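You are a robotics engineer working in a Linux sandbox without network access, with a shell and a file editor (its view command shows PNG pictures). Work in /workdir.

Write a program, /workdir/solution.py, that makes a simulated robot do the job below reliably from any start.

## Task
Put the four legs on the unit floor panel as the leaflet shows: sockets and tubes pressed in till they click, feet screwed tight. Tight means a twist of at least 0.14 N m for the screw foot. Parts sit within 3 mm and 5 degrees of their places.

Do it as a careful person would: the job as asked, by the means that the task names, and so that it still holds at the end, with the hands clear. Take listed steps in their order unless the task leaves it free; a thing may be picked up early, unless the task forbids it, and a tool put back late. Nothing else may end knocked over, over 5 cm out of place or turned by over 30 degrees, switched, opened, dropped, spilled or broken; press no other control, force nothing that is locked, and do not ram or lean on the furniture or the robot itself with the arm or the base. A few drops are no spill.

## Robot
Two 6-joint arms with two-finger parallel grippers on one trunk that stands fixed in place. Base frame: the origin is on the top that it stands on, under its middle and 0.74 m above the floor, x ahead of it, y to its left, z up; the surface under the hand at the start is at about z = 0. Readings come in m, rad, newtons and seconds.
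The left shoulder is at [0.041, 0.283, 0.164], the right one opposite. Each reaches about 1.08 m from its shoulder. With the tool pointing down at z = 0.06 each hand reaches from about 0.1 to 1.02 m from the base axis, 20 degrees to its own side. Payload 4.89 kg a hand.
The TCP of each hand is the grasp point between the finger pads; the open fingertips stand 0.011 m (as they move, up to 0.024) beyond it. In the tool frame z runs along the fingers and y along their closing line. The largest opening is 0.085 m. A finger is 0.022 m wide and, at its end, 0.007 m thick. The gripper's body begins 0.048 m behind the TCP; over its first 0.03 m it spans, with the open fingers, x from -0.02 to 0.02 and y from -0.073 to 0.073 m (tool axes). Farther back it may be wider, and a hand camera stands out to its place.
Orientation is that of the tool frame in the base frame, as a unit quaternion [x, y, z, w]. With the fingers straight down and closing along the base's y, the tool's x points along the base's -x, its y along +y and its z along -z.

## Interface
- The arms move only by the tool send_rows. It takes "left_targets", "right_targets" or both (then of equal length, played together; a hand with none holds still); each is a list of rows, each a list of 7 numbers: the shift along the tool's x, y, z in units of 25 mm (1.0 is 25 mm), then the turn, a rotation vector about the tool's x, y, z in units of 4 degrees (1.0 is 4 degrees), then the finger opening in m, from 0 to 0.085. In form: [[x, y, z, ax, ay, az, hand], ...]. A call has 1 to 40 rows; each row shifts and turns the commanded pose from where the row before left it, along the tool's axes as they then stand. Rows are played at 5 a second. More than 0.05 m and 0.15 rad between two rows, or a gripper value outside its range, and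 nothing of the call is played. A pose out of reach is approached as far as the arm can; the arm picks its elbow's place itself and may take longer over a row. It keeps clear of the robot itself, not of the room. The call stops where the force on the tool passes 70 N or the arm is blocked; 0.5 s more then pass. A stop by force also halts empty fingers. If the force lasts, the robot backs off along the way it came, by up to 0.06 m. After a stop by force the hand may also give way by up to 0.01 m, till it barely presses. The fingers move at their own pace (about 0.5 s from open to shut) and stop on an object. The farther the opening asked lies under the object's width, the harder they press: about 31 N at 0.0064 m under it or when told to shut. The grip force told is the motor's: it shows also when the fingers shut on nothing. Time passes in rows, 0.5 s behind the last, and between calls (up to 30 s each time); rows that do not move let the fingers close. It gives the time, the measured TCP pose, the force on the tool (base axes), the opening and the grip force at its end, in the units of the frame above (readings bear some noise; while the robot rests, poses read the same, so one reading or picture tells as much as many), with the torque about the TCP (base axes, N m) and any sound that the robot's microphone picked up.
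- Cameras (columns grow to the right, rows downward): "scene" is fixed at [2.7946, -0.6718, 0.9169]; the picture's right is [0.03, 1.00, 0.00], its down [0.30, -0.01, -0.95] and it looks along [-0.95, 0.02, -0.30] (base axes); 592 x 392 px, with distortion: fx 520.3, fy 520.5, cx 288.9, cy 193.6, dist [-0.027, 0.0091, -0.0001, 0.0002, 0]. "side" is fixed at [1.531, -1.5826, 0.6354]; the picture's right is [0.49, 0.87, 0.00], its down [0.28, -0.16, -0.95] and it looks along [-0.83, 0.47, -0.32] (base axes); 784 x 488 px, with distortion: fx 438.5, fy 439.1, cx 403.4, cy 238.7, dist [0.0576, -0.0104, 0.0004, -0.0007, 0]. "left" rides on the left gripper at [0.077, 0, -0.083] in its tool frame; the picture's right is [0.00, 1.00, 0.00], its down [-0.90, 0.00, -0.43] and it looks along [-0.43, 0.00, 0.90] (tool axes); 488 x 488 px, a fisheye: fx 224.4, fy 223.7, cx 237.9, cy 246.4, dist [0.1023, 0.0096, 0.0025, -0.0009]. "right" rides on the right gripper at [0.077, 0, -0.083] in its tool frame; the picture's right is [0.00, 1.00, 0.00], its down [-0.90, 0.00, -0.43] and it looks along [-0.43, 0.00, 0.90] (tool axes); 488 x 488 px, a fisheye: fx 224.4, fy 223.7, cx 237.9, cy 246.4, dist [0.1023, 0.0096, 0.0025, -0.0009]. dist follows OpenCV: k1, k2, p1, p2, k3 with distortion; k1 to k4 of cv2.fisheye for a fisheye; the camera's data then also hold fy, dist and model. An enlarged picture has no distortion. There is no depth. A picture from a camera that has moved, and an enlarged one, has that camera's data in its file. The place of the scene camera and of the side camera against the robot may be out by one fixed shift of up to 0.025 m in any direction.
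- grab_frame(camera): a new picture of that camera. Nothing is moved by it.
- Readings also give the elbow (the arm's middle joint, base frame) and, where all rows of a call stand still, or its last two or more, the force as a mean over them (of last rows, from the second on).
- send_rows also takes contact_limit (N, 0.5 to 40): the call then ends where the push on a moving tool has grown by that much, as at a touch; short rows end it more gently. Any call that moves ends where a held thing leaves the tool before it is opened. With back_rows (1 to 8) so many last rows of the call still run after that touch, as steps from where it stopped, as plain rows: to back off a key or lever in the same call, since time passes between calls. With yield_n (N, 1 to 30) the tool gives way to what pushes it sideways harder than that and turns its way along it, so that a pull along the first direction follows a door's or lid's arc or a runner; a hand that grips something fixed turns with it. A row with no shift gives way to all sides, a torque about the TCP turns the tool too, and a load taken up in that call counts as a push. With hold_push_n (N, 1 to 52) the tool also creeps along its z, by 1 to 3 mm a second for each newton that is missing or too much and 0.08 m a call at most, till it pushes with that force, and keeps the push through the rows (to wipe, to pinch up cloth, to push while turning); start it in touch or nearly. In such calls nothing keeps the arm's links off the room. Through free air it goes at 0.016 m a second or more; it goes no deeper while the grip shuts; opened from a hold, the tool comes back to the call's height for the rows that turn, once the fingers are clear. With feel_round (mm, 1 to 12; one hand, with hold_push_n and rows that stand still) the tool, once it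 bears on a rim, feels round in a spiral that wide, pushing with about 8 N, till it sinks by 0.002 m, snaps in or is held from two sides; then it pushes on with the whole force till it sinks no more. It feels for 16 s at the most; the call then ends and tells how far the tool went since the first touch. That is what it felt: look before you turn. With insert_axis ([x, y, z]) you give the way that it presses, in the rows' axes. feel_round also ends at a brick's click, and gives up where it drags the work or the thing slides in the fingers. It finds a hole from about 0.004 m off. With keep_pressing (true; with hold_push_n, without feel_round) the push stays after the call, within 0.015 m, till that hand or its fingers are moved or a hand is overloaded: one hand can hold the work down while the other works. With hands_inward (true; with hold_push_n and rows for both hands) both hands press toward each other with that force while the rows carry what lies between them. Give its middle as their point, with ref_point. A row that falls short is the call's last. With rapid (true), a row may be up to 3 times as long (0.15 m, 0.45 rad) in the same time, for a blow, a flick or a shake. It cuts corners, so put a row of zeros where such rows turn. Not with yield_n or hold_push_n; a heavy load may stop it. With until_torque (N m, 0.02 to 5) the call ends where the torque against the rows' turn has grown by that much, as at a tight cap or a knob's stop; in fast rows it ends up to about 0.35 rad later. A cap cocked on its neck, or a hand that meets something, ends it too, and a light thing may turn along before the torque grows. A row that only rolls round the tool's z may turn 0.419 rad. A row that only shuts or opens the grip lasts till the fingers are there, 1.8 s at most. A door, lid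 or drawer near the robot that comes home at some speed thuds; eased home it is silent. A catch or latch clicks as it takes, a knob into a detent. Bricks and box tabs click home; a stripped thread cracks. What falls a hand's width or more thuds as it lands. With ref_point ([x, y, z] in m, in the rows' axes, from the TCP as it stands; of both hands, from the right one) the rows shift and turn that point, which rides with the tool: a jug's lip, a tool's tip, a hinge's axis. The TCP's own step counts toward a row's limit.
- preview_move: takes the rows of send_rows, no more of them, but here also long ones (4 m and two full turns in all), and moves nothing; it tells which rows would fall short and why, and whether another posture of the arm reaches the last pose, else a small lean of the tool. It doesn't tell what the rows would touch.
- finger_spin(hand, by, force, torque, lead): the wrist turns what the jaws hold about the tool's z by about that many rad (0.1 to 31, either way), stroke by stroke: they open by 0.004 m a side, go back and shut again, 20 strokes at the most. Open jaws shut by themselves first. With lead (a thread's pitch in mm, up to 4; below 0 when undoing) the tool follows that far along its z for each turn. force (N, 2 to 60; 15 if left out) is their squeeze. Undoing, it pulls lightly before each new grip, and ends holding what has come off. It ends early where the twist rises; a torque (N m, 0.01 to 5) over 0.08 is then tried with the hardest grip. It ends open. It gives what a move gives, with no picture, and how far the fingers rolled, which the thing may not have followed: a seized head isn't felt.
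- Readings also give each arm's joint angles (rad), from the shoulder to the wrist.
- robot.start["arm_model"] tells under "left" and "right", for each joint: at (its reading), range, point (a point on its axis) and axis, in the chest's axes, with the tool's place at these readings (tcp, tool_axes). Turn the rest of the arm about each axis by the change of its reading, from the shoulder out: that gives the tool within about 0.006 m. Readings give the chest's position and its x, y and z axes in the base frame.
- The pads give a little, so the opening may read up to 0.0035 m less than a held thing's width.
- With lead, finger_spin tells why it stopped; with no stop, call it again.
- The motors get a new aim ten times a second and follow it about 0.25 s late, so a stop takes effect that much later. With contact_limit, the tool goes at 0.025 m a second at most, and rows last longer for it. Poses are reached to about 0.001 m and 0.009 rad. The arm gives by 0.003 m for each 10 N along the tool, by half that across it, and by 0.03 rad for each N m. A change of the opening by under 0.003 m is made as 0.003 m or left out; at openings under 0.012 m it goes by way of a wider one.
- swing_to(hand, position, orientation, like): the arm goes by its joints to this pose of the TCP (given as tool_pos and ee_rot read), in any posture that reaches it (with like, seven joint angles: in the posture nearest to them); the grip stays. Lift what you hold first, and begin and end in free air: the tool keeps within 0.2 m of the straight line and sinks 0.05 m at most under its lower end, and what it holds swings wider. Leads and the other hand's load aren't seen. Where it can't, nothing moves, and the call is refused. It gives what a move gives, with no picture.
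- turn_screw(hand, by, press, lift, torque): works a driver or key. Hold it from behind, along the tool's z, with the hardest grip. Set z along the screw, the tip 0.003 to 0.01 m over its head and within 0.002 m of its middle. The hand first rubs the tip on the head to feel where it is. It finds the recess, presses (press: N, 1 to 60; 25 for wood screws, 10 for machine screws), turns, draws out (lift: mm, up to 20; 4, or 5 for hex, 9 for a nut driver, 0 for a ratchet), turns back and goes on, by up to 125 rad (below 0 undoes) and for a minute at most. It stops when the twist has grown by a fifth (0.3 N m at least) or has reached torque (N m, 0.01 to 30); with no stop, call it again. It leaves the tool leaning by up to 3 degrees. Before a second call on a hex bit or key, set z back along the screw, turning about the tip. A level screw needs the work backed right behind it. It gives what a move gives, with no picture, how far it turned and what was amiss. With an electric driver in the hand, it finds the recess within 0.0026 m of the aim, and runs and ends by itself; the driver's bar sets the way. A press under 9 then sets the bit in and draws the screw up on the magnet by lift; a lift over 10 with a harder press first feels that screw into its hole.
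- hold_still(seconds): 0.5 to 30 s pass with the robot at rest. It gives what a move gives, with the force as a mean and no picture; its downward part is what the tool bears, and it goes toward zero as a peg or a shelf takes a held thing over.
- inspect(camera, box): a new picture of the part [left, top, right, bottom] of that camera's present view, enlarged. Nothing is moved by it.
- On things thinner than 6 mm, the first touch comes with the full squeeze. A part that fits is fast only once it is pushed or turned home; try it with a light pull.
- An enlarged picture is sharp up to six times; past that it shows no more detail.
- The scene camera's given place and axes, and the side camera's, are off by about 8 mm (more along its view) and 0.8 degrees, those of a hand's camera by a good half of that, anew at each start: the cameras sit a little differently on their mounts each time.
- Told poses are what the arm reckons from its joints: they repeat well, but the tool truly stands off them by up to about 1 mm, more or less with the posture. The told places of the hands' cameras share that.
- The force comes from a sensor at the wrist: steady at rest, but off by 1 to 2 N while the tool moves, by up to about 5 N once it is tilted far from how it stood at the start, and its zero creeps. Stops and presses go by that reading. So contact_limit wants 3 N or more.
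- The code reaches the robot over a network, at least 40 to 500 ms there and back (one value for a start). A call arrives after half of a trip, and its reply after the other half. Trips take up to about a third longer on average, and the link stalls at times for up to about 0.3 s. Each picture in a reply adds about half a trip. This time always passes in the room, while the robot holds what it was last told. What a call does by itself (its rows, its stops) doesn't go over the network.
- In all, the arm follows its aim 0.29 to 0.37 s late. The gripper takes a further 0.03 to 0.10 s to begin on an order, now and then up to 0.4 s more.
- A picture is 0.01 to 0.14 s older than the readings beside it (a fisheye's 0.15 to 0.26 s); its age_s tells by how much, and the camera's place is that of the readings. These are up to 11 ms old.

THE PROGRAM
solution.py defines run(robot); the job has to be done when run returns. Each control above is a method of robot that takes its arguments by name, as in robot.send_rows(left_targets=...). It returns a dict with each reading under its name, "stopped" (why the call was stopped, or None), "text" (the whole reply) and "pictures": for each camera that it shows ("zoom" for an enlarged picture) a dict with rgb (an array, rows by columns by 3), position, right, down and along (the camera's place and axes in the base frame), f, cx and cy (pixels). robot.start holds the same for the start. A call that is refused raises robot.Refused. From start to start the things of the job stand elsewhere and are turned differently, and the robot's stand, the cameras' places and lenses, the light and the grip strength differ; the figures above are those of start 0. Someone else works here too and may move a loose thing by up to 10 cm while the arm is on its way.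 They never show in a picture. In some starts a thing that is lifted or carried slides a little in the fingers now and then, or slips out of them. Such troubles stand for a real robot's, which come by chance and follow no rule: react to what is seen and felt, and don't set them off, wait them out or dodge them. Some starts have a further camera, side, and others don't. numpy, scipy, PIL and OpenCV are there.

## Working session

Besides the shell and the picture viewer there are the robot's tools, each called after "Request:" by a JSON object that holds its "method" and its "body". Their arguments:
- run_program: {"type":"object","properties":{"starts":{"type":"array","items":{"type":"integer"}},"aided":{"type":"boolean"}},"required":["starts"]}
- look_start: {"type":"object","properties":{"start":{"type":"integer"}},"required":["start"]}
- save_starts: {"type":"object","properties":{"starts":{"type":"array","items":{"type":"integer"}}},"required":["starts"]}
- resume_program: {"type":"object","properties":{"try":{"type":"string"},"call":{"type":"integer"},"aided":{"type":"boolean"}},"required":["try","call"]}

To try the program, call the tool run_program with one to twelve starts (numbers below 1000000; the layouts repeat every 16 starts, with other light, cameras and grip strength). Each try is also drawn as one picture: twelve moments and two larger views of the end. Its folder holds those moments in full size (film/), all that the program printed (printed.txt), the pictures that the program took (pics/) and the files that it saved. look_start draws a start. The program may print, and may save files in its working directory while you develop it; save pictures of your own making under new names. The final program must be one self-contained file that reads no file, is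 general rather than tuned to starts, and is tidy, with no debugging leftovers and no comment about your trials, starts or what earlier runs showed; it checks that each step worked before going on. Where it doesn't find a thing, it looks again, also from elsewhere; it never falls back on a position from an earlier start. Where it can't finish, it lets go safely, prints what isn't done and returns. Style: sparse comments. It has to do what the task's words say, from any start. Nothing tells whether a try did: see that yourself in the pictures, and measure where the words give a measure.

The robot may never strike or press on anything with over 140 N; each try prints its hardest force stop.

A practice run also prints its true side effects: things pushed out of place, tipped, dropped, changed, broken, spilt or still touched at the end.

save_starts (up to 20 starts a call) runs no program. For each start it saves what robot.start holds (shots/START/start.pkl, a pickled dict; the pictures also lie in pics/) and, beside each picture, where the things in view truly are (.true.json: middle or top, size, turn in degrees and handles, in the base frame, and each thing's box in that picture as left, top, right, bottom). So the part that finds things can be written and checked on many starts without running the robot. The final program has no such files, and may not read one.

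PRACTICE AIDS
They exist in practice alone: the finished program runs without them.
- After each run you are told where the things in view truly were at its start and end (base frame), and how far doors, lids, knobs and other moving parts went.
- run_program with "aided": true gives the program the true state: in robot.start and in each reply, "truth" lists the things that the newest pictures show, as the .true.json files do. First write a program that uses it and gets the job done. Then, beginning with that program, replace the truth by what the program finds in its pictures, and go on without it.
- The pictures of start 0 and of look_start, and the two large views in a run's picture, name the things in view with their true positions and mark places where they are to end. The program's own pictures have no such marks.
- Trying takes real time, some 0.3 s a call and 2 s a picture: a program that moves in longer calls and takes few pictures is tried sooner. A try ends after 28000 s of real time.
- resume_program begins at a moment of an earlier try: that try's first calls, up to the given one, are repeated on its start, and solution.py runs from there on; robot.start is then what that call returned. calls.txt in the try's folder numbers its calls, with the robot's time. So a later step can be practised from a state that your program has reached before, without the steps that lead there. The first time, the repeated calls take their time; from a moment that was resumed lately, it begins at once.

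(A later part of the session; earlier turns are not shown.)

```bash
cd /workdir && cat src/a_geometry.py src/b_things.py
```

```text
"""Fits the four legs (socket, tube, screw foot) to the unit floor panel.

A tool pose is [x, y, z, yaw, pitch, roll]; with all angles zero the fingers point down and
the hand's camera is on the robot's side of them.
"""
import itertools
from dataclasses import dataclass, replace
from functools import partial

import cv2
import numpy as np
from scipy import ndimage
from scipy.spatial.distance import cdist
from scipy.spatial.transform import Rotation

UP = np.array([0.0, 0.0, 1.0])
FLAT = np.array([1.0, 1.0, 0.0])


def unit(v):
    return v / (np.linalg.norm(v, axis=-1, keepdims=True) + 1e-12)


def dot(a, b):
    return np.sum(a * b, axis=-1)


def heading(angle):
    return np.stack([np.cos(angle), np.sin(angle), np.zeros_like(angle)], -1)


def turned(vectors, angle):
    return Rotation.from_rotvec(angle * UP).apply(vectors)


def wrapped(angle):
    return (angle + np.pi) % (2 * np.pi) - np.pi


def tool_axes(pose):
    return Rotation.from_euler("ZYX", np.asarray(pose)[..., 3:] * [1, -1, 1]).as_matrix() * [-1, 1, -1]


def shifted(pose, by):
    return pose + np.r_[by, 0, 0, 0]


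def balls(points, radius):
    return np.c_[np.reshape(points, (-1, 3)), np.full(np.size(points) // 3, radius)]


def swollen(body, by):
    return body + [0, 0, 0, by]


@dataclass(eq=False)
class Frame:
    origin: np.ndarray
    axes: np.ndarray

    @property
    def pose(self):
        m = self.axes * [-1, 1, -1]
        return np.r_[self.origin, np.arctan2([m[1, 0], m[2, 0], m[2, 1]], [m[0, 0], np.hypot(*m[2, 1:]), m[2, 2]])]

    @property
    def yaw(self):
        return np.arctan2(self.axes[1, 0], self.axes[0, 0])

    def placed(self, points):
        return self.origin + points @ self.axes.T

    def local(self, points):
        return (points - self.origin) @ self.axes

    def carrying(self, other):
        """A thing given in this frame, as it stands outside."""
        return replace(other, origin=self.placed(other.origin), axes=self.axes @ other.axes)

    def seeing(self, other):
        return replace(other, origin=self.local(other.origin), axes=self.axes.T @ other.axes)

    def nudged(self, shift, turn=(0, 0, 0)):
        return replace(self, origin=self.origin + shift, axes=Rotation.from_rotvec(turn).as_matrix() @ self.axes)


# ---------------------------------------------------------------- the arms' shape

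MIRROR = {"right": np.array([1.0, 1.0, 1.0]), "left": np.array([1.0, -1.0, 1.0])}
SHOULDER = np.array([0.06, -0.42, 0.164])
UPPER_ARM, FOREARM, WRIST_ASIDE, WRIST_AHEAD, HAND = 0.425, 0.392, 0.134, 0.1, 0.242
JOINTS_FROM = np.array([-2.9, -1.6, 0.1, -1.1, 0.2, -3.02])
JOINTS_TO = np.array([2.9, 1.8, 2.82, 4.7, 2.9, 3.02])
SPARE = np.array([0.1, 0.1, 0.2, 0.1, 0.1, 0.08])   # plans keep so far from those ends
MAST = balls(np.linspace([0.01, 0, 0.0], [-0.16, 0, 0.77], 40), 0.03)
PEDESTAL = {hand: balls(np.linspace(SHOULDER * FLAT, SHOULDER, 6) * m, 0.068) for hand, m in MIRROR.items()}
ROOT_BALLS = 21   # so many of an arm's balls make its shoulder and upper arm
WIDE_OPEN = 0.085


def joint_angles(hand, poses, spare=False):
    """Elbow-up joint angles of tool poses; NaN where the arm doesn't reach."""
    poses = np.atleast_2d(poses)
    axes = tool_axes(poses)
    x, z = axes[:, :, 0] * MIRROR[hand], axes[:, :, 2] * MIRROR[hand]
    wrist = poses[:, :3] * MIRROR[hand] - HAND * z - SHOULDER
    radius = np.hypot(wrist[:, 0], wrist[:, 1])
    with np.errstate(invalid="ignore", divide="ignore"):
        pan = wrapped(np.arctan2(wrist[:, 1], wrist[:, 0]) - np.arcsin(WRIST_ASIDE / radius))
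        ahead, aside = heading(pan), heading(pan + np.pi / 2)
        link = unit(np.cross(z, aside))
        out, high = dot(wrist - WRIST_AHEAD * link, ahead), dot(wrist - WRIST_AHEAD * link, UP)
        elbow = np.arccos((out**2 + high**2 - UPPER_ARM**2 - FOREARM**2) / (2 * UPPER_ARM * FOREARM))
        lift = np.arctan2(out, high) - np.arctan2(FOREARM * np.sin(elbow), UPPER_ARM + FOREARM * np.cos(elbow))
        bend = lift + elbow - np.arctan2(-link[:, 2], dot(link, ahead))
        spin = np.arctan2(-dot(x, np.cross(z, link)), -dot(x, link))
        q = np.stack([pan, lift, elbow, bend, np.arccos(dot(z, aside)), spin], 1)
    within = np.all((q > JOINTS_FROM + spare * SPARE) & (q < JOINTS_TO - spare * SPARE), 1)
    q[~within | (radius < WRIST_ASIDE + 0.007 + 0.01 * spare)] = np.nan
    return q


def skeleton(hand, q):
    """The links (two ends and a radius each), the TCP and the tool's axes at joint angles."""
    q = np.atleast_2d(q)
    aside = heading(q[:, 0] + np.pi / 2)

    def way(angle):
        return np.sin(angle)[:, None] * heading(q[:, 0]) + np.cos(angle)[:, None] * UP

    shoulder = SHOULDER + 0 * aside
    elbow = shoulder + UPPER_ARM * way(q[:, 1])
    end = elbow + FOREARM * way(q[:, 1] + q[:, 2])
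    link = way(q[:, 1] + q[:, 2] - q[:, 3] + np.pi / 2)
    wrist = end + WRIST_ASIDE * aside + WRIST_AHEAD * link
    z = np.cross(aside, link) * np.sin(q[:, 4:5]) + aside * np.cos(q[:, 4:5])
    x = -link * np.cos(q[:, 5:]) - np.cross(z, link) * np.sin(q[:, 5:])
    links = [(shoulder + 0.04 * aside, shoulder + 0.16 * aside, 0.06, 5),
             (shoulder + 0.138 * aside, elbow + 0.138 * aside, 0.052, 16),
             (elbow + 0.01 * aside, elbow + 0.147 * aside, 0.058, 5),
             (elbow, end, 0.04, 14),
             (end - 0.013 * aside, end + WRIST_ASIDE * aside, 0.042, 6),
             (wrist - 0.11 * link, wrist, 0.042, 5),
             (wrist - 0.02 * z, wrist + 0.135 * z, 0.043, 7)]
    m = MIRROR[hand]
    return ([(a * m, b * m, r, n) for a, b, r, n in links], (wrist + HAND * z) * m,
            np.stack([x * m, np.cross(z * m, x * m), z * m], -1))


def folded(pan, lift, spin=0.0):
    """Joint angles that hold the hand high and near the shoulder, fingers down."""
    return np.array([pan, lift, 1.2 - lift, 1.2, np.pi / 2, spin])


def tool_at(hand, q):
    _, tcp, axes = skeleton(hand, q)
    return Frame(tcp[0], axes[0])


def fingertip(opening):
    return 0.023 - 0.002 * (opening / 0.04) ** 2.3


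def gripper_balls(opening):
    """Fingers, linkage and camera in the tool's frame."""
    pad, tip = opening / 2 + 0.005, fingertip(opening) - 0.006
    side = np.vstack([balls([[x, pad, z] for x in (-0.006, 0.006) for z in np.linspace(tip, tip - 0.03, 5)], 0.006),
                      balls([[x, pad + 0.008, tip - 0.042] for x in (-0.007, 0.007)], 0.012),
                      balls([[0, 0.7 * pad + 0.022, -0.055], [0, 0.4 * pad + 0.035, -0.08], [0, 0.02, -0.068]], 0.02)])
    return np.vstack([side, side * [1, -1, 1, 1], [[0.08, 0, -0.098, 0.026], [0.05, 0, -0.12, 0.025]]])


def arm_balls(hand, q, carried):
    """The arm and what rides on its tool as balls: one array of [x, y, z, radius] for each q."""
    links, tcp, axes = skeleton(hand, q)
    centres = [np.linspace(a, b, n, axis=1) for a, b, _, n in links]
    centres.append(tcp[:, None] + np.einsum("nij,kj->nki", axes, carried[:, :3]))
    radii = np.concatenate([np.full(n, r) for _, _, r, n in links] + [carried[:, 3]])
    return np.dstack([np.concatenate(centres, 1), np.tile(radii, (len(tcp), 1))])


def gaps(bodies, obstacles):
    """The narrowest gap between each body and the obstacles."""
    return np.array([(cdist(b[:, :3], obstacles[:, :3]) - obstacles[:, 3] - b[:, 3:]).min() for b in bodies])


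# ---------------------------------------------------------------- the things on the bench
# In its own frame, each gives its outline (points, tangents, ways to the brighter side) and
# samples (points inside it, points around it); balls() is its bulk where it stands.

RED, BLUE = 0, 2
WHITE_ON_WOOD, GREY_ON_WOOD = np.float32([[0, 0, 1], [3.1, 0, -1.42]])   # mixes of the colours that show an edge best


@dataclass(frozen=True)
class Kind:
    """A part's shape and heights; lengths along it count from the end that goes in."""
    name: str
    profile: tuple   # cylinders: radius, from, to
    width: float     # between the fingers
    held_from: float  # how far down it the fingers go
    sunk: float      # how much of it the parts board hides
    stored: float    # height of its lower end on the parts board
    mouth: float     # height of the rim that it enters
    home: float      # height of its lower end when fitted


SOCKET = Kind("socket", ((0.006, 0, 0.012), (0.029, 0.012, 0.015), (0.021, 0.015, 0.042)),
              width=0.042, held_from=0.021, sunk=0.012, stored=0.011, mouth=0.018, home=0.006)
TUBE = Kind("tube", ((0.016, 0, 0.1),),
            width=0.032, held_from=0.052, sunk=0, stored=0.009, mouth=0.048, home=0.024)
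FOOT = Kind("foot", ((0.011, 0, 0.034), (0.0255, 0.034, 0.048)),
            width=0.054, held_from=0.036, sunk=0.034, stored=0.013, mouth=0.124, home=0.092)
KINDS = (SOCKET, TUBE, FOOT)


def ring(count):
    return heading(np.arange(count) * 2 * np.pi / count)


def grid(*axes):
    return np.array(list(itertools.product(*axes)))


def border(corners, spacing):
    points, tangents = [], []
    for a, b in zip(corners, np.roll(corners, -1, 0)):
        points.append(np.linspace(a, b, int(np.linalg.norm(b - a) / spacing))[1:-1])
        tangents.append(np.tile(unit(b - a), (len(points[-1]), 1)))
    return np.vstack(points), np.vstack(tangents), corners.mean(0) - np.vstack(points)


class Panel(Frame):
    tone = WHITE_ON_WOOD
    half, top, bore = np.array([0.132, 0.141, 0]), 0.018 * UP, 0.007
    square = np.array([[1, 1, 0], [-1, 1, 0], [-1, -1, 0], [1, -1, 0]])
    holes = square * [0.09, 0.095, 0] + top
    edge = border(square * half + top, 0.008)[0]

    def outline(self, eye):
        out = np.tile(ring(16), (4, 1))
        rims = np.repeat(self.holes, 16, 0) + self.bore * out, np.cross(UP, out), out
        return map(np.vstack, zip(border(self.square * self.half + self.top, 0.008), rims))

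    def samples(self):
        spread = np.linspace(-0.92, 0.92, 9)
        around = border(self.square * (self.half + 0.014) + self.top, 0.02)[0]
        return grid(spread, spread, [0]) * self.half + self.top, np.vstack([around] + 3 * [self.holes])


def piercing(plate, eye, points):
    """For the line from the eye through each point: how far along it meets a flat convex plate; NaN if it doesn't."""
    normal = unit(np.cross(plate[1] - plate[0], plate[2] - plate[1]))
    share = dot(plate[0] - eye, normal) / (dot(points - eye, normal) + 1e-12)
    inward = unit(np.cross(normal, np.roll(plate, -1, 0) - plate))
    depths = (eye + share[..., None] * (points - eye)) @ inward.T - dot(plate, inward)
    return np.where((share > 0) & (depths.min(-1) > -0.012), share, np.nan)


@dataclass(eq=False)
class Stand(Frame):
    """The leaflet, or a sign like it: a leaning sheet on a base, with two ribs behind it."""
    doubt: float = 0.004   # how far off its place may be
    tone = WHITE_ON_WOOD
    corners = np.array([[-0.211, -0.096, 0.004], [0.211, -0.096, 0.004], [0.211, 0.056, 0.265], [-0.211, 0.056, 0.265]])
    base = np.array([[-0.211, -0.096, 0.004], [0.211, -0.096, 0.004], [0.211, 0.096, 0.004], [-0.211, 0.096, 0.004]])
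    ribs = np.array([[[x, -0.096, 0], [x, 0.096, 0], [x, 0.056, 0.26]] for x in (-0.14, 0.14)])
    sides = corners[[1, 3]] - corners[0]
    normal = unit(np.cross(*sides))

    def sheet(self, along, up):
        return self.corners[0] + grid(along, up) @ self.sides

    def covers(self, eye, points):
        """Which of the points it hides from the eye; all in its own frame."""
        return np.any([piercing(plate, eye, points) < 1 for plate in (self.corners, *self.ribs)], 0)

    def outline(self, eye):
        pieces = []
        for plate, other in itertools.permutations([self.corners, self.base]):
            points, tangents, inward = border(plate, 0.012)
            beyond = points - 0.03 * unit(inward)
            free = np.isnan([piercing(behind, eye, beyond) for behind in (other, *self.ribs)]).all(0)
            pieces.append((points[free], tangents[free], inward[free]))
        return map(np.vstack, zip(*pieces))

    def samples(self):
        around = [self.sheet([-0.06, 1.06], np.linspace(0.15, 1, 6)), self.sheet(np.linspace(0, 1, 9), [1.08])]
        return self.sheet(np.linspace(0.03, 0.97, 9), np.linspace(0.15, 0.95, 6)), np.vstack(around)

    def balls(self):
        ribs = [np.linspace(*rib[1:], 12) for rib in self.ribs]
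        return balls(self.placed(np.vstack([self.sheet(np.linspace(0, 1, 22), np.linspace(0, 1, 14)), *ribs])), self.doubt)

    def way_to(self, goal):
        shift, turn = goal.origin - self.origin, wrapped(goal.yaw - self.yaw) * UP
        return [self.nudged(share * shift, share * turn) for share in np.linspace(0, 1, 7)]


@dataclass(eq=False)
class Part(Frame):
    kind: Kind
    sunk: float = 0.0
    fallen: bool = False
    tone = GREY_ON_WOOD

    @property
    def profile(self):
        return [cylinder for cylinder in self.kind.profile if cylinder[2] > self.sunk]

    @property
    def length(self):
        return self.kind.profile[-1][2]

    @property
    def middle(self):
        return self.placed(self.length / 2 * UP)

    @property
    def bottom(self):
        up = self.axes[2]
        return self.origin[2] + min(z * up[2] - radius * np.hypot(*up[:2]) for radius, *ends in self.profile for z in ends)

    def covers(self, eye, points):
        """Which lines from the eye through the points meet the part; all in its own frame."""
        rays = points - eye
        nearest = -dot(eye * FLAT, rays) / (dot(rays * FLAT, rays) + 1e-12)
        met = np.zeros(nearest.shape, bool)
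        for radius, low, high in self.profile:
            ends = np.sort([(z - eye[2]) / (rays[..., 2] + 1e-12) for z in (low, high)], 0)
            met |= np.linalg.norm((eye + np.clip(nearest, *ends)[..., None] * rays) * FLAT, axis=-1) < radius
        return met

    def outline(self, eye):
        pieces = []
        for radius, low, high in self.profile:
            out = ring(int(2000 * radius))
            pieces += [(radius * out + z * UP, np.cross(UP, out), radius * out + (z - (low + high) / 2) * UP)
                       for z in (low, high)]
            heights = np.arange(low + 0.002, high, 0.003)[:, None] * UP
            if np.hypot(*eye[:2]) > radius:
                aside = np.arctan2(eye[1], eye[0]) + np.arccos(radius / np.hypot(*eye[:2])) * np.array([-1, 1])
                pieces += [(radius * side + heights, UP + 0 * heights, side + 0 * heights) for side in heading(aside)]
        points, tangents, out = map(np.vstack, zip(*pieces))
        across = unit(np.cross(points - eye, tangents))
        free = ~self.covers(eye, points + 0.0003 * across * np.sign(dot(across, out))[:, None])
        return points[free], tangents[free], out[free]

    def samples(self):
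        hoops = [(radius, z) for radius, low, high in self.profile
                 for z in np.linspace(low, high, int((high - low) / 0.025) + 3)[1:-1]]
        widest = max(hoops)[0]
        around = [((radius + widest) / 2 + 0.009, z) for radius, z in hoops]
        around += [(hoops[0][0] / 2, self.sunk - 0.012), (hoops[-1][0] / 2, self.length + 0.012)]
        return (np.vstack([(radius - 0.004) * ring(8) + z * UP for radius, z in hoops]),
                np.vstack([radius * ring(8) + z * UP for radius, z in around]))

    def balls(self):
        hoops = [(radius - 0.006) * ring(int(400 * radius)) + z * UP for radius, low, high in self.profile
                 for z in np.linspace(max(low + 0.006, high - 0.1), high - 0.006, int((high - low) / 0.02) + 1)]
        return balls(self.placed(np.vstack(hoops)), 0.006)


class Blob(Frame):
    """Anything of about a part's size."""

    def samples(self):
        return 0.01 * ring(6), 0.06 * ring(12)


def level(cls, yaw):
    return cls(np.zeros(3), Rotation.from_rotvec(yaw * UP).as_matrix())


def upright(kind, point, height):
    return Part(point * FLAT + height * UP, np.eye(3), kind, kind.sunk)


def rack(parts):
    """The top of the block that the parts are stored in, as a grid of points; it stands out beyond them."""
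    middle, size, angle = cv2.minAreaRect(np.float32([part.origin[:2] for part in parts]))
    spans = [np.linspace(-1, 1, 13) * (side / 2 + 0.018) for side in size]
    return [*middle, parts[0].kind.stored + parts[0].kind.sunk] + turned(grid(*spans, [0]), np.radians(angle))


def tumbled(kind, tilts):
    """A fallen part, tilted by so many degrees in all directions, with its middle at the origin."""
    parts = [Part(np.zeros(3), Rotation.from_rotvec(np.radians(tilt) * way).as_matrix(), kind, fallen=True)
             for tilt in tilts for way in ring(1 + int(17.5 * np.sin(np.radians(tilt))))]
    return [part.nudged(-part.middle) for part in parts]
```

```bash
cd /workdir && cat src/c_vision.py src/d_arm.py src/e_route.py
```

```text
# ---------------------------------------------------------------- seeing

class View:
    """A picture of a hand's camera; mount is how far that camera sits off its told place, in tool axes."""

    def __init__(self, picture, tool, mount, blockers):
        self.rgb = picture["rgb"].astype(np.float32)
        self.focal = np.array([picture["f"], picture.get("fy", picture["f"])])
        self.centre = np.array([picture["cx"], picture["cy"]])
        self.lens = picture["dist"] if picture.get("model") == "fisheye" else None
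        self.told = Frame(np.array(picture["position"]), np.array([picture[k] for k in ("right", "down", "along")]).T)
        self.tool, self.mount = tool, mount
        self.depth = np.full(self.rgb.shape[:2], 9, np.float32)
        if self.lens is not None:
            rows, columns = np.indices(self.depth.shape)
            self.depth[np.hypot(columns - self.centre[0], rows - self.centre[1]) > 1.2 * self.focal[0]] = 0
            self.depth[rows > self.centre[1] + 0.53 * self.focal[1]] = 0
        self.block(blockers)
        self.light = np.median(self.rgb[self.depth > 1], 0) + 1

    @property
    def camera(self):
        return self.told.nudged(self.tool @ self.mount[:3], self.tool @ self.mount[3:])

    def pixels(self, points):
        x, y, z = np.moveaxis(self.camera.local(points), -1, 0)
        off = np.hypot(x, y) + 1e-9
        angle = np.arctan2(off, z)
        if self.lens is None:
            out = np.tan(np.minimum(angle, 1.5))
        else:
            out = angle * np.polyval([*self.lens[::-1], 1], np.minimum(angle, 1.5) ** 2)
        return np.stack([x, y], -1) * (out / off)[..., None] * self.focal + self.centre

    def block(self, blockers):
        """Notes what the given balls hide; the gripper's hide what is before them, too."""
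        eye = self.camera.origin
        away = np.linalg.norm(blockers[:, :3] - eye, axis=1)
        ahead = (away > 1.2 * blockers[:, 3]) & (self.camera.local(blockers[:, :3])[:, 2] > 0)
        for ball, distance in zip(blockers[ahead], away[ahead]):
            rim = ball[:3] + ball[3] * ring(12)[:, :2] @ np.linalg.svd([ball[:3] - eye])[2][1:] / np.sqrt(1 - (ball[3] / distance) ** 2)
            shape = cv2.fillConvexPoly(np.zeros(self.depth.shape, np.uint8), self.pixels(rim).round().astype(np.int32), 1)
            np.minimum(self.depth, distance * (distance > 0.14), out=self.depth, where=shape > 0)

    def sample(self, image, points):
        """The image's values at rows of points, and which of those are in sight."""
        where = self.pixels(points).astype(np.float32)
        seen = cv2.remap(self.depth, where, None, cv2.INTER_NEAREST) > np.linalg.norm(points - self.camera.origin, axis=-1)
        return cv2.remap(image, where, None, cv2.INTER_LINEAR), seen

    def whiteness(self):
        smooth = cv2.GaussianBlur(self.rgb, (0, 0), 1) + 5
        tint = np.log(smooth[..., BLUE] / smooth[..., RED])
        wood = np.percentile(tint[self.depth > 1], 30)
        return np.clip((tint - wood) / 0.12 - 1, 0, 1) * np.clip(smooth[..., BLUE] / min(self.light[BLUE], 110) / 0.3 - 3, 0, 1)

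    def darkness(self):
        return np.clip((0.85 - self.rgb @ (GREY_ON_WOOD / self.light)) / 0.35, 0, 1)

    def edges(self, thing, reach, others=()):
        """Seeks the thing's outline within reach (pixels) of where it should be.

        Gives the outline's points, the pixels that a metre's shift moves them by, and how far off the
        picture's edge lies there (NaN where there is none).
        """
        eye = self.camera.origin
        points, tangents, brighter = thing.outline(thing.local(eye))
        points, tangents, brighter = thing.placed(points), tangents @ thing.axes.T, brighter @ thing.axes.T
        across = unit(np.cross(points - eye, tangents))
        across *= np.sign(dot(across, brighter))[:, None]
        pixel = np.linalg.norm(points - eye, axis=1, keepdims=True) / self.focal[0]
        offsets = np.arange(-reach - 2, reach + 2.1, 0.5)
        values, seen = self.sample(self.rgb @ (thing.tone / self.light), points[:, None] + offsets[:, None] * (pixel * across)[:, None])
        free = seen[:, np.abs(offsets) < 3].all(1)
        for other in others:
            for side in -3, 3:
                free &= ~other.covers(other.local(eye), other.local(points + side * pixel * across))
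        slope = ndimage.gaussian_filter1d(values, 1.2, axis=1, order=1)
        lit = np.maximum(values, 0.38)
        contrast = (lit[:, 8:] - lit[:, :-8]) / (lit[:, 8:] + lit[:, :-8])
        before, at, after = slope[:, 3:-5], slope[:, 4:-4], slope[:, 5:-3]
        peak = (at > before) & (at >= after) & (contrast > 0.09) & seen[:, 8:] & seen[:, :-8]
        best = np.arange(len(points)), np.argmax(peak * contrast * (1 - 0.5 * np.abs(offsets[4:-4]) / reach), 1)
        misses = offsets[4:-4] + 0.25 * (before - after) / np.minimum(before - 2 * at + after, -1e-6)
        return points[free], (across / pixel)[free], np.where(peak, misses, np.nan)[best][free]


def solved(slopes, misses, amounts, scale):
    """A robust least-squares step for amounts that are expected to be about 1 at most."""
    found = ~np.isnan(misses)
    slopes, misses, step = slopes[found], misses[found], np.zeros(len(amounts))
    for _ in range(6):
        weighted = slopes.T / (1 + ((misses - slopes @ step) / scale) ** 2) ** 2
        step = np.linalg.solve(weighted @ slopes + np.eye(len(step)), weighted @ misses - amounts)
    return step


def twists(points, normals, centre):
    return np.c_[normals, np.cross(points - centre, normals)]


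def fitted(thing, views, freedom, reaches, others=(), slack=1.0):
    """Moves the thing onto its outline in the views, by the twists that are freedom's columns.

    Gives the thing and the share of its outline that shows within slack pixels (NaN if out of sight).
    """
    amounts = np.zeros(freedom.shape[1])
    for reach in reaches:
        now = thing.nudged(*np.split(freedom @ amounts, 2))
        points, normals, misses = map(np.concatenate, zip(*(view.edges(now, reach, others) for view in views)))
        slopes = twists(points, normals, now.origin) @ freedom
        step = solved(slopes, misses, amounts, max(slack, reach / 2))
        amounts += step
    share = np.mean(np.abs(misses - slopes @ step) < slack) if len(misses) > 15 else np.nan
    return thing.nudged(*np.split(freedom @ amounts, 2)), share


def support(thing, views, others):
    """How many points of the thing's outline show, less twice those that don't."""
    misses = np.concatenate([view.edges(thing, 2, others)[2] for view in views])
    return 3 * np.sum(np.abs(misses) < 1) - 2 * len(misses)


def right_way_up(tube, views):
    """A tube's outline is the same both ways up: one that stands hasn't turned over, and the grooves are near the top."""
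    out, heights = ring(36), np.arange(0.02, 0.0801, 0.001)
    points, grooved = tube.placed(TUBE.width / 2 * out[:, None] + heights[:, None] * UP), np.zeros(len(heights))
    for view in views:
        values, seen = view.sample(np.log(view.rgb.mean(2) + 5), points)
        facing = seen.all(1) & (dot(out, unit(tube.local(view.camera.origin) * FLAT)) > 0.6)
        if facing.any():
            grooved += np.abs(ndimage.gaussian_filter1d(values[facing].mean(0), 1.5, order=2))
    if tube.axes[2, 2] > 0 if abs(tube.axes[2, 2]) > 0.6 else grooved[-24:].sum() > grooved[:24].sum():
        return tube
    return tube.nudged(tube.length * tube.axes[:, 2], np.pi * tube.axes[:, 0])


ON_THE_LEVEL = np.diag([0.02, 0.02, 0, 0, 0, 0.1])[:, [0, 1, 5]]
SIDEWAYS = np.diag([0.01, 0.01, 0, 0, 0, 0])[:, :2]
ANY_WAY = np.diag([0.01, 0.01, 0.01, 0.3, 0.3, 0.3])
UNTURNED = ANY_WAY[:, :3]


def calibrate(views, panel, others):
    """Corrects the mount that the views share, from the panel's outline in them; gives the panel."""
    spread, amounts = np.repeat([0.005, 0.008], 3), np.zeros(9)
    for reach in 14, 10, 6, 4, 3, 2, 2:
        slopes, misses = [], []
        for view in views:
            points, normals, off = view.edges(panel.nudged(*np.split(ON_THE_LEVEL @ amounts[6:], 2)), reach, others)
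            by_mount = twists(points, normals, view.camera.origin) @ np.kron(np.eye(2), view.tool) * -spread
            slopes.append(np.c_[by_mount, twists(points, normals, panel.origin) @ ON_THE_LEVEL])
            misses.append(off)
        amounts += solved(np.vstack(slopes), np.concatenate(misses), amounts, reach / 2)
        views[0].mount[:] = spread * amounts[:6]
    return panel.nudged(*np.split(ON_THE_LEVEL @ amounts[6:], 2))


CELL = np.array([0.005, 0.005, 0.01])
BENCH = np.array([0.375, 0, 0])   # the middle of all that the arms reach


class Hull:
    """How far the views agree that the room over a square of the bench is white, or dark."""

    def __init__(self, views, look, screens=(), middle=BENCH, half=0.85):
        self.images, self.screens, self.layers = [(view, look(view)) for view in views], screens, {}
        span = CELL[0] * np.arange(-round(half / CELL[0]), round(half / CELL[0]) + 1)
        self.ground = middle * FLAT + np.stack(np.meshgrid(span, span, 0, indexing="ij"), -1)[:, :, 0]

    def sample(self, view, image, points):
        values, seen = view.sample(image, points)
        for screen in self.screens:
            seen &= ~screen.covers(screen.local(view.camera.origin), screen.local(points))
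        return values, seen

    def shifted(self, i, j, k):
        if k not in self.layers:
            values, seen = map(np.array, zip(*(self.sample(*pair, self.ground + k * CELL[2] * UP) for pair in self.images)))
            agreed = ((values * seen).sum(0) + 0.25) / (seen.sum(0) + 0.5)
            self.layers[k] = np.pad(agreed.astype(np.float32) ** 2, 60, constant_values=0.25)
        return self.layers[k][60 + i:i - 60, 60 + j:j - 60]

    def match(self, shape):
        """How well a shape that stands at the origin would fit at each point of the ground."""
        inside, outside = ((shape.placed(points) / CELL).round().astype(int) for points in shape.samples())
        inside, outside = (sum(self.shifted(*cell) for cell in cells) / len(cells) for cells in (inside, outside))
        return inside - outside

    def search(self, shapes, apart, count):
        """Moves the shape that fits best to each of the likeliest places."""
        matches, ground = np.array([self.match(shape).ravel() for shape in shapes]), self.ground.reshape(-1, 3)
        best = matches.max(0)
        for _ in range(count):
            at = best.argmax()
            yield shapes[matches[:, at].argmax()].nudged(ground[at])
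            best[np.linalg.norm(ground - ground[at], axis=1) < apart] = -1

    def overlaid(self, parts, place, reach):
        """Moves each part from the origin to where near the place its silhouette stands out best; gives it with that contrast."""
        step, span = 0.004, np.arange(-28, 29)
        shifts = grid(*3 * [np.arange(-reach, reach + 0.001, 0.005)])
        contrasts = np.zeros((len(parts), len(shifts)))
        for view, image in self.images:
            eye = view.camera.origin - place
            across = np.linalg.svd([eye])[2][1:]
            canvas = step * grid(span, span).reshape(len(span), -1, 2) @ across
            values, seen = self.sample(view, image, place + canvas)
            cells = (shifts @ across.T / (1 - shifts @ eye / (eye @ eye))[:, None] / step - span[0]).T
            for contrast, part in zip(contrasts, parts):
                inside = part.covers(part.local(eye), part.local(canvas[11:-11, 11:-11]))
                around = ndimage.binary_dilation(inside, iterations=3) & ~inside
                template = (inside / inside.sum() - around / around.sum()) / len(self.images)
                contrast += ndimage.map_coordinates(cv2.filter2D((values - 0.5) * seen, -1, template), cells, order=1)
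        return [(part.nudged(place + shifts[contrast.argmax()]), contrast.max()) for part, contrast in zip(parts, contrasts)]


# ---------------------------------------------------------------- moving an arm

class Trouble(Exception):
    """A step didn't go as planned."""


def steps(tcp, axes):
    """Shifts and turns from each pose to the next, in the tool's axes."""
    shift = np.einsum("nji,nj->ni", axes[:-1], np.diff(tcp, axis=0))
    return shift, Rotation.from_matrix(axes[:-1].transpose(0, 2, 1) @ axes[1:]).as_rotvec()


def sampled(hand, curve, stride):
    """Joint angles along curve(t), t from 0 to 1, one for each row of a call."""
    rough = curve(np.linspace(0, 1, 13)[:, None])
    if np.isnan(rough).any():
        return rough
    shift, turn = steps(*skeleton(hand, rough)[1:])
    rows = 12 * max(np.linalg.norm(shift, axis=1).max() / stride, np.linalg.norm(turn, axis=1).max() / 0.12)
    return curve(np.linspace(0, 1, int(rows) + 2)[:, None])


def arc(hand, start, goal, stride=0.035):
    return sampled(hand, lambda t: start + t * (goal - start), stride)


def line(hand, start, goal, stride=0.025):
    change = goal - start
    pan, *_, spin = np.nan_to_num(np.diff(joint_angles(hand, [start, goal]), axis=0)[0])
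    yaw = (pan - spin) * MIRROR[hand][1]
    change[3] = yaw + wrapped(change[3] - yaw)
    return sampled(hand, lambda t: joint_angles(hand, start + t * change), stride)


class Arm:
    def __init__(self, robot, hand):
        self.robot, self.hand = robot, hand
        self.opening = WIDE_OPEN
        self.held = None
        self.mount = np.zeros(6)
        self.clicks = 0
        self.read(robot.start)
        self.parked = self.balls()

    def read(self, reply):
        hand = self.hand
        self.tool = Frame(np.array(reply[hand + "_tool_pos"]), Rotation.from_quat(reply[hand + "_ee_rot"]).as_matrix())
        self.joints = np.delete(reply[hand + "_joint angles"], 2)
        self.width = reply[hand + "_gripper_width"]
        self.pull = -reply[hand + "_force"][2]
        self.twist = reply[hand + "_ft_torque"][2]
        self.stopped = reply["stopped"]
        self.leaning, self.short = "leant on" in reply["text"], "out of reach" in reply["text"]
        self.clicks += "snap" in reply["text"]

    def carried(self):
        if self.held is None:
            return gripper_balls(self.opening)
        slid = self.held.nudged(-0.25 * self.held.length * self.held.axes[:, 2])
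        return np.vstack([gripper_balls(self.width), self.held.balls(), slid.balls()])

    def balls(self):
        return arm_balls(self.hand, self.joints, gripper_balls(self.width))[0]

    def call(self, control, **arguments):
        try:
            self.read(control(**arguments))
        except self.robot.Refused as reason:
            raise Trouble(f"the {self.hand} arm refuses: {reason}") from None

    def send(self, rows, **options):
        rows = [[*map(float, row), self.opening] for row in rows]
        leant = self.leaning
        self.call(self.robot.send_rows, **{self.hand + "_targets": rows}, **options)
        if self.held and self.width < self.held.kind.width - 0.008:
            name, self.held = self.held.kind.name, None
            raise Trouble(f"the {name} has left the {self.hand} hand")
        if self.leaning and not leant:
            raise Trouble(f"the {self.hand} arm has met something")
        if self.short or (self.stopped and not options):
            raise Trouble(f"the {self.hand} arm didn't get there: {self.stopped or 'out of reach'}")

    def follow(self, path, **options):
        if np.isnan(path).any():
            raise Trouble(f"out of the {self.hand} arm's reach")
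        for first in range(1, len(path), 40):
            _, tcp, axes = skeleton(self.hand, path[first:first + 40])
            shift, turn = steps(np.vstack([self.tool.origin, tcp]), np.concatenate([[self.tool.axes], axes]))
            self.send(np.c_[shift / 0.025, np.degrees(turn) / 4], **options)
            if self.stopped:
                break

    def move(self, goal, stride=0.025, **options):
        self.follow(line(self.hand, self.tool.pose, goal.pose, stride), **options)

    def wait(self, rows=1, **options):
        self.send(np.zeros((rows, 6)), **options)

    def fingers(self, opening):
        self.opening = opening
        self.wait(2)

    def steady_twist(self):
        readings = []
        for _ in range(2):
            self.wait()
            readings.append(self.twist)
        return np.mean(readings)

    def roll(self, angle, step, **options):
        rows = int(np.ceil(abs(angle) / step))
        self.send([[0, 0, 0, 0, 0, np.degrees(angle / rows) / 4]] * rows, **options)

    def stand_up(self):
        """Lifts the hand and draws the upper arm back, elbow up, without turning the shoulder."""
        pan, lift, *_, spin = self.joints
        if np.abs(joint_angles(self.hand, self.tool.pose) - self.joints).max() < 0.1:
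            self.move(self.tool.nudged(max(0.4 - self.tool.origin[2], 0) * UP))
            self.follow(arc(self.hand, self.joints, folded(pan, np.clip(lift - 0.2, -0.8, -0.2), spin)))
            return
        for lift, elbow in (-0.7, 0.9), (-0.7, 1.6):
            goal = np.array([pan, lift, elbow, lift + elbow, np.pi / 2, spin])
            for q in np.linspace(self.joints, goal, 4)[1:]:
                tool = tool_at(self.hand, q)
                self.call(self.robot.swing_to, hand=self.hand, like=np.insert(q, 2, 0).tolist(),
                          position=tool.origin.tolist(), orientation=Rotation.from_matrix(tool.axes).as_quat().tolist())


def aimed(hand, wrist, target):
    """Joint angles that keep the wrist where it is and point the fingers at the target."""
    way = unit(target - wrist)
    yaw, pitch = np.arctan2(way[1], way[0]), np.arccos(-way[2])
    tcp = wrist + HAND * way
    q = joint_angles(hand, [[*tcp, yaw, pitch, 0], [*tcp, yaw + np.pi, -pitch, 0]], spare=True)
    return q[np.argmin(np.nan_to_num(np.abs(q[:, 5]), nan=9))]


# ---------------------------------------------------------------- finding a free way

DICE = np.random.default_rng(0)
DRAWN_IN = (-0.6, -0.3, -0.9)   # angles of the upper arm at which it may swing past a stand


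def clearance(hand, q, carried, obstacles):
    """The narrowest gap to the obstacles, the bench and the arm itself at each q; -1 where out of reach."""
    q = np.atleast_2d(q)
    out = np.full(len(q), -1.0)
    reached = ~np.isnan(q[:, 0])
    if reached.any():
        bodies = arm_balls(hand, q[reached], carried)
        floor = np.where(bodies[..., 3] > 0.015, 0.02, -0.01)   # only fingers and parts go down among the boards
        itself = [gaps([body[-len(carried):]], np.vstack([body[:ROOT_BALLS], PEDESTAL[hand]]))[0] - 0.017 for body in bodies]
        out[reached] = np.min([gaps(bodies, obstacles), (bodies[..., 2] - bodies[..., 3] - floor).min(1), itself], 0)
    return out


def swing(hand, pan, obstacles):
    """From where to where the drawn-in arm can swing, starting at this angle of its shoulder."""
    pans = np.arange(-3, 3.01, 0.1)
    rooms = [clearance(hand, [folded(angle, lift) for angle in pans], gripper_balls(0), obstacles) for lift in DRAWN_IN]
    shut = pans[np.max(rooms, 0) < 0.006]
    return np.max(shut[shut < pan], initial=-np.pi), np.min(shut[shut > pan], initial=np.pi)


def raised(hand, pose, height):
    """The pose lifted to a height, and drawn in as far as the reach asks."""
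    inward = unit((SHOULDER * MIRROR[hand] - pose[:3]) * FLAT)
    poses = np.array([shifted(pose, max(height - pose[2], 0) * UP + by * inward) for by in np.arange(0, 0.3, 0.02)])
    return poses[np.argmax(~np.isnan(joint_angles(hand, poses, spare=True)[:, 0]))]


def route(hand, start, goal, carried, obstacles, loaded=False):
    """The lowest roomy way between two poses, else the least narrow one, as a list of joint paths; or None."""
    stride = 0.02 if loaded else 0.035
    ends = clearance(hand, joint_angles(hand, [start, goal]), carried, obstacles)
    roomy, narrowest = np.minimum([0.02, 0.005], ends.min() - 0.003)

    def ways():
        yield [line(hand, start, goal, stride)]
        for height in max(start[2], goal[2]) + np.array([0, 0.02, 0.04, 0.07, 0.11, 0.16, 0.22, 0.3]):
            a, b = raised(hand, start, height), raised(hand, goal, height)
            qa, qb = joint_angles(hand, [a, b])
            up, down = line(hand, start, a, stride), line(hand, b, goal, stride)
            yield [up, line(hand, a, b, stride), down]
            yield [up, arc(hand, qa, qb, stride), down]
        for lift in DRAWN_IN:
            stops = [qa, folded(qa[0], lift, qa[5]), folded(qb[0], lift, qb[5]), qb]
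            yield [up] + [arc(hand, p, q, stride) for p, q in itertools.pairwise(stops)] + [down]
        for n in range(300):
            a, b = (raised(hand, pose, pose[2] + by) for pose, by in zip((start, goal), DICE.choice([0, 0.05, 0.12], 2)))
            qa, qb = joint_angles(hand, [a, b])
            via = qa + DICE.random() * (qb - qa) + DICE.normal(size=6) * (0.15 + n / 800)
            if np.isfinite(via).all() and np.abs(joint_angles(hand, tool_at(hand, via).pose, spare=True) - via).max() < 0.01:
                yield [line(hand, start, a, stride), arc(hand, qa, via, stride), arc(hand, via, qb, stride), line(hand, b, goal, stride)]

    if ends.min() < -0.5:
        return None
    best = None
    for legs in ways():
        path = np.vstack(legs)
        smooth = np.abs(np.diff(path, axis=0)).max() < 0.6
        if smooth and skeleton(hand, path)[1][:, 2].min() > min(start[2], goal[2], 0.2) - 0.01:
            room = clearance(hand, path, carried, obstacles).min()
            if room > narrowest:
                best, narrowest = [leg for leg in legs if np.ptp(leg, axis=0).max() > 1e-4], room
            if room > roomy:
                break
    return best
```

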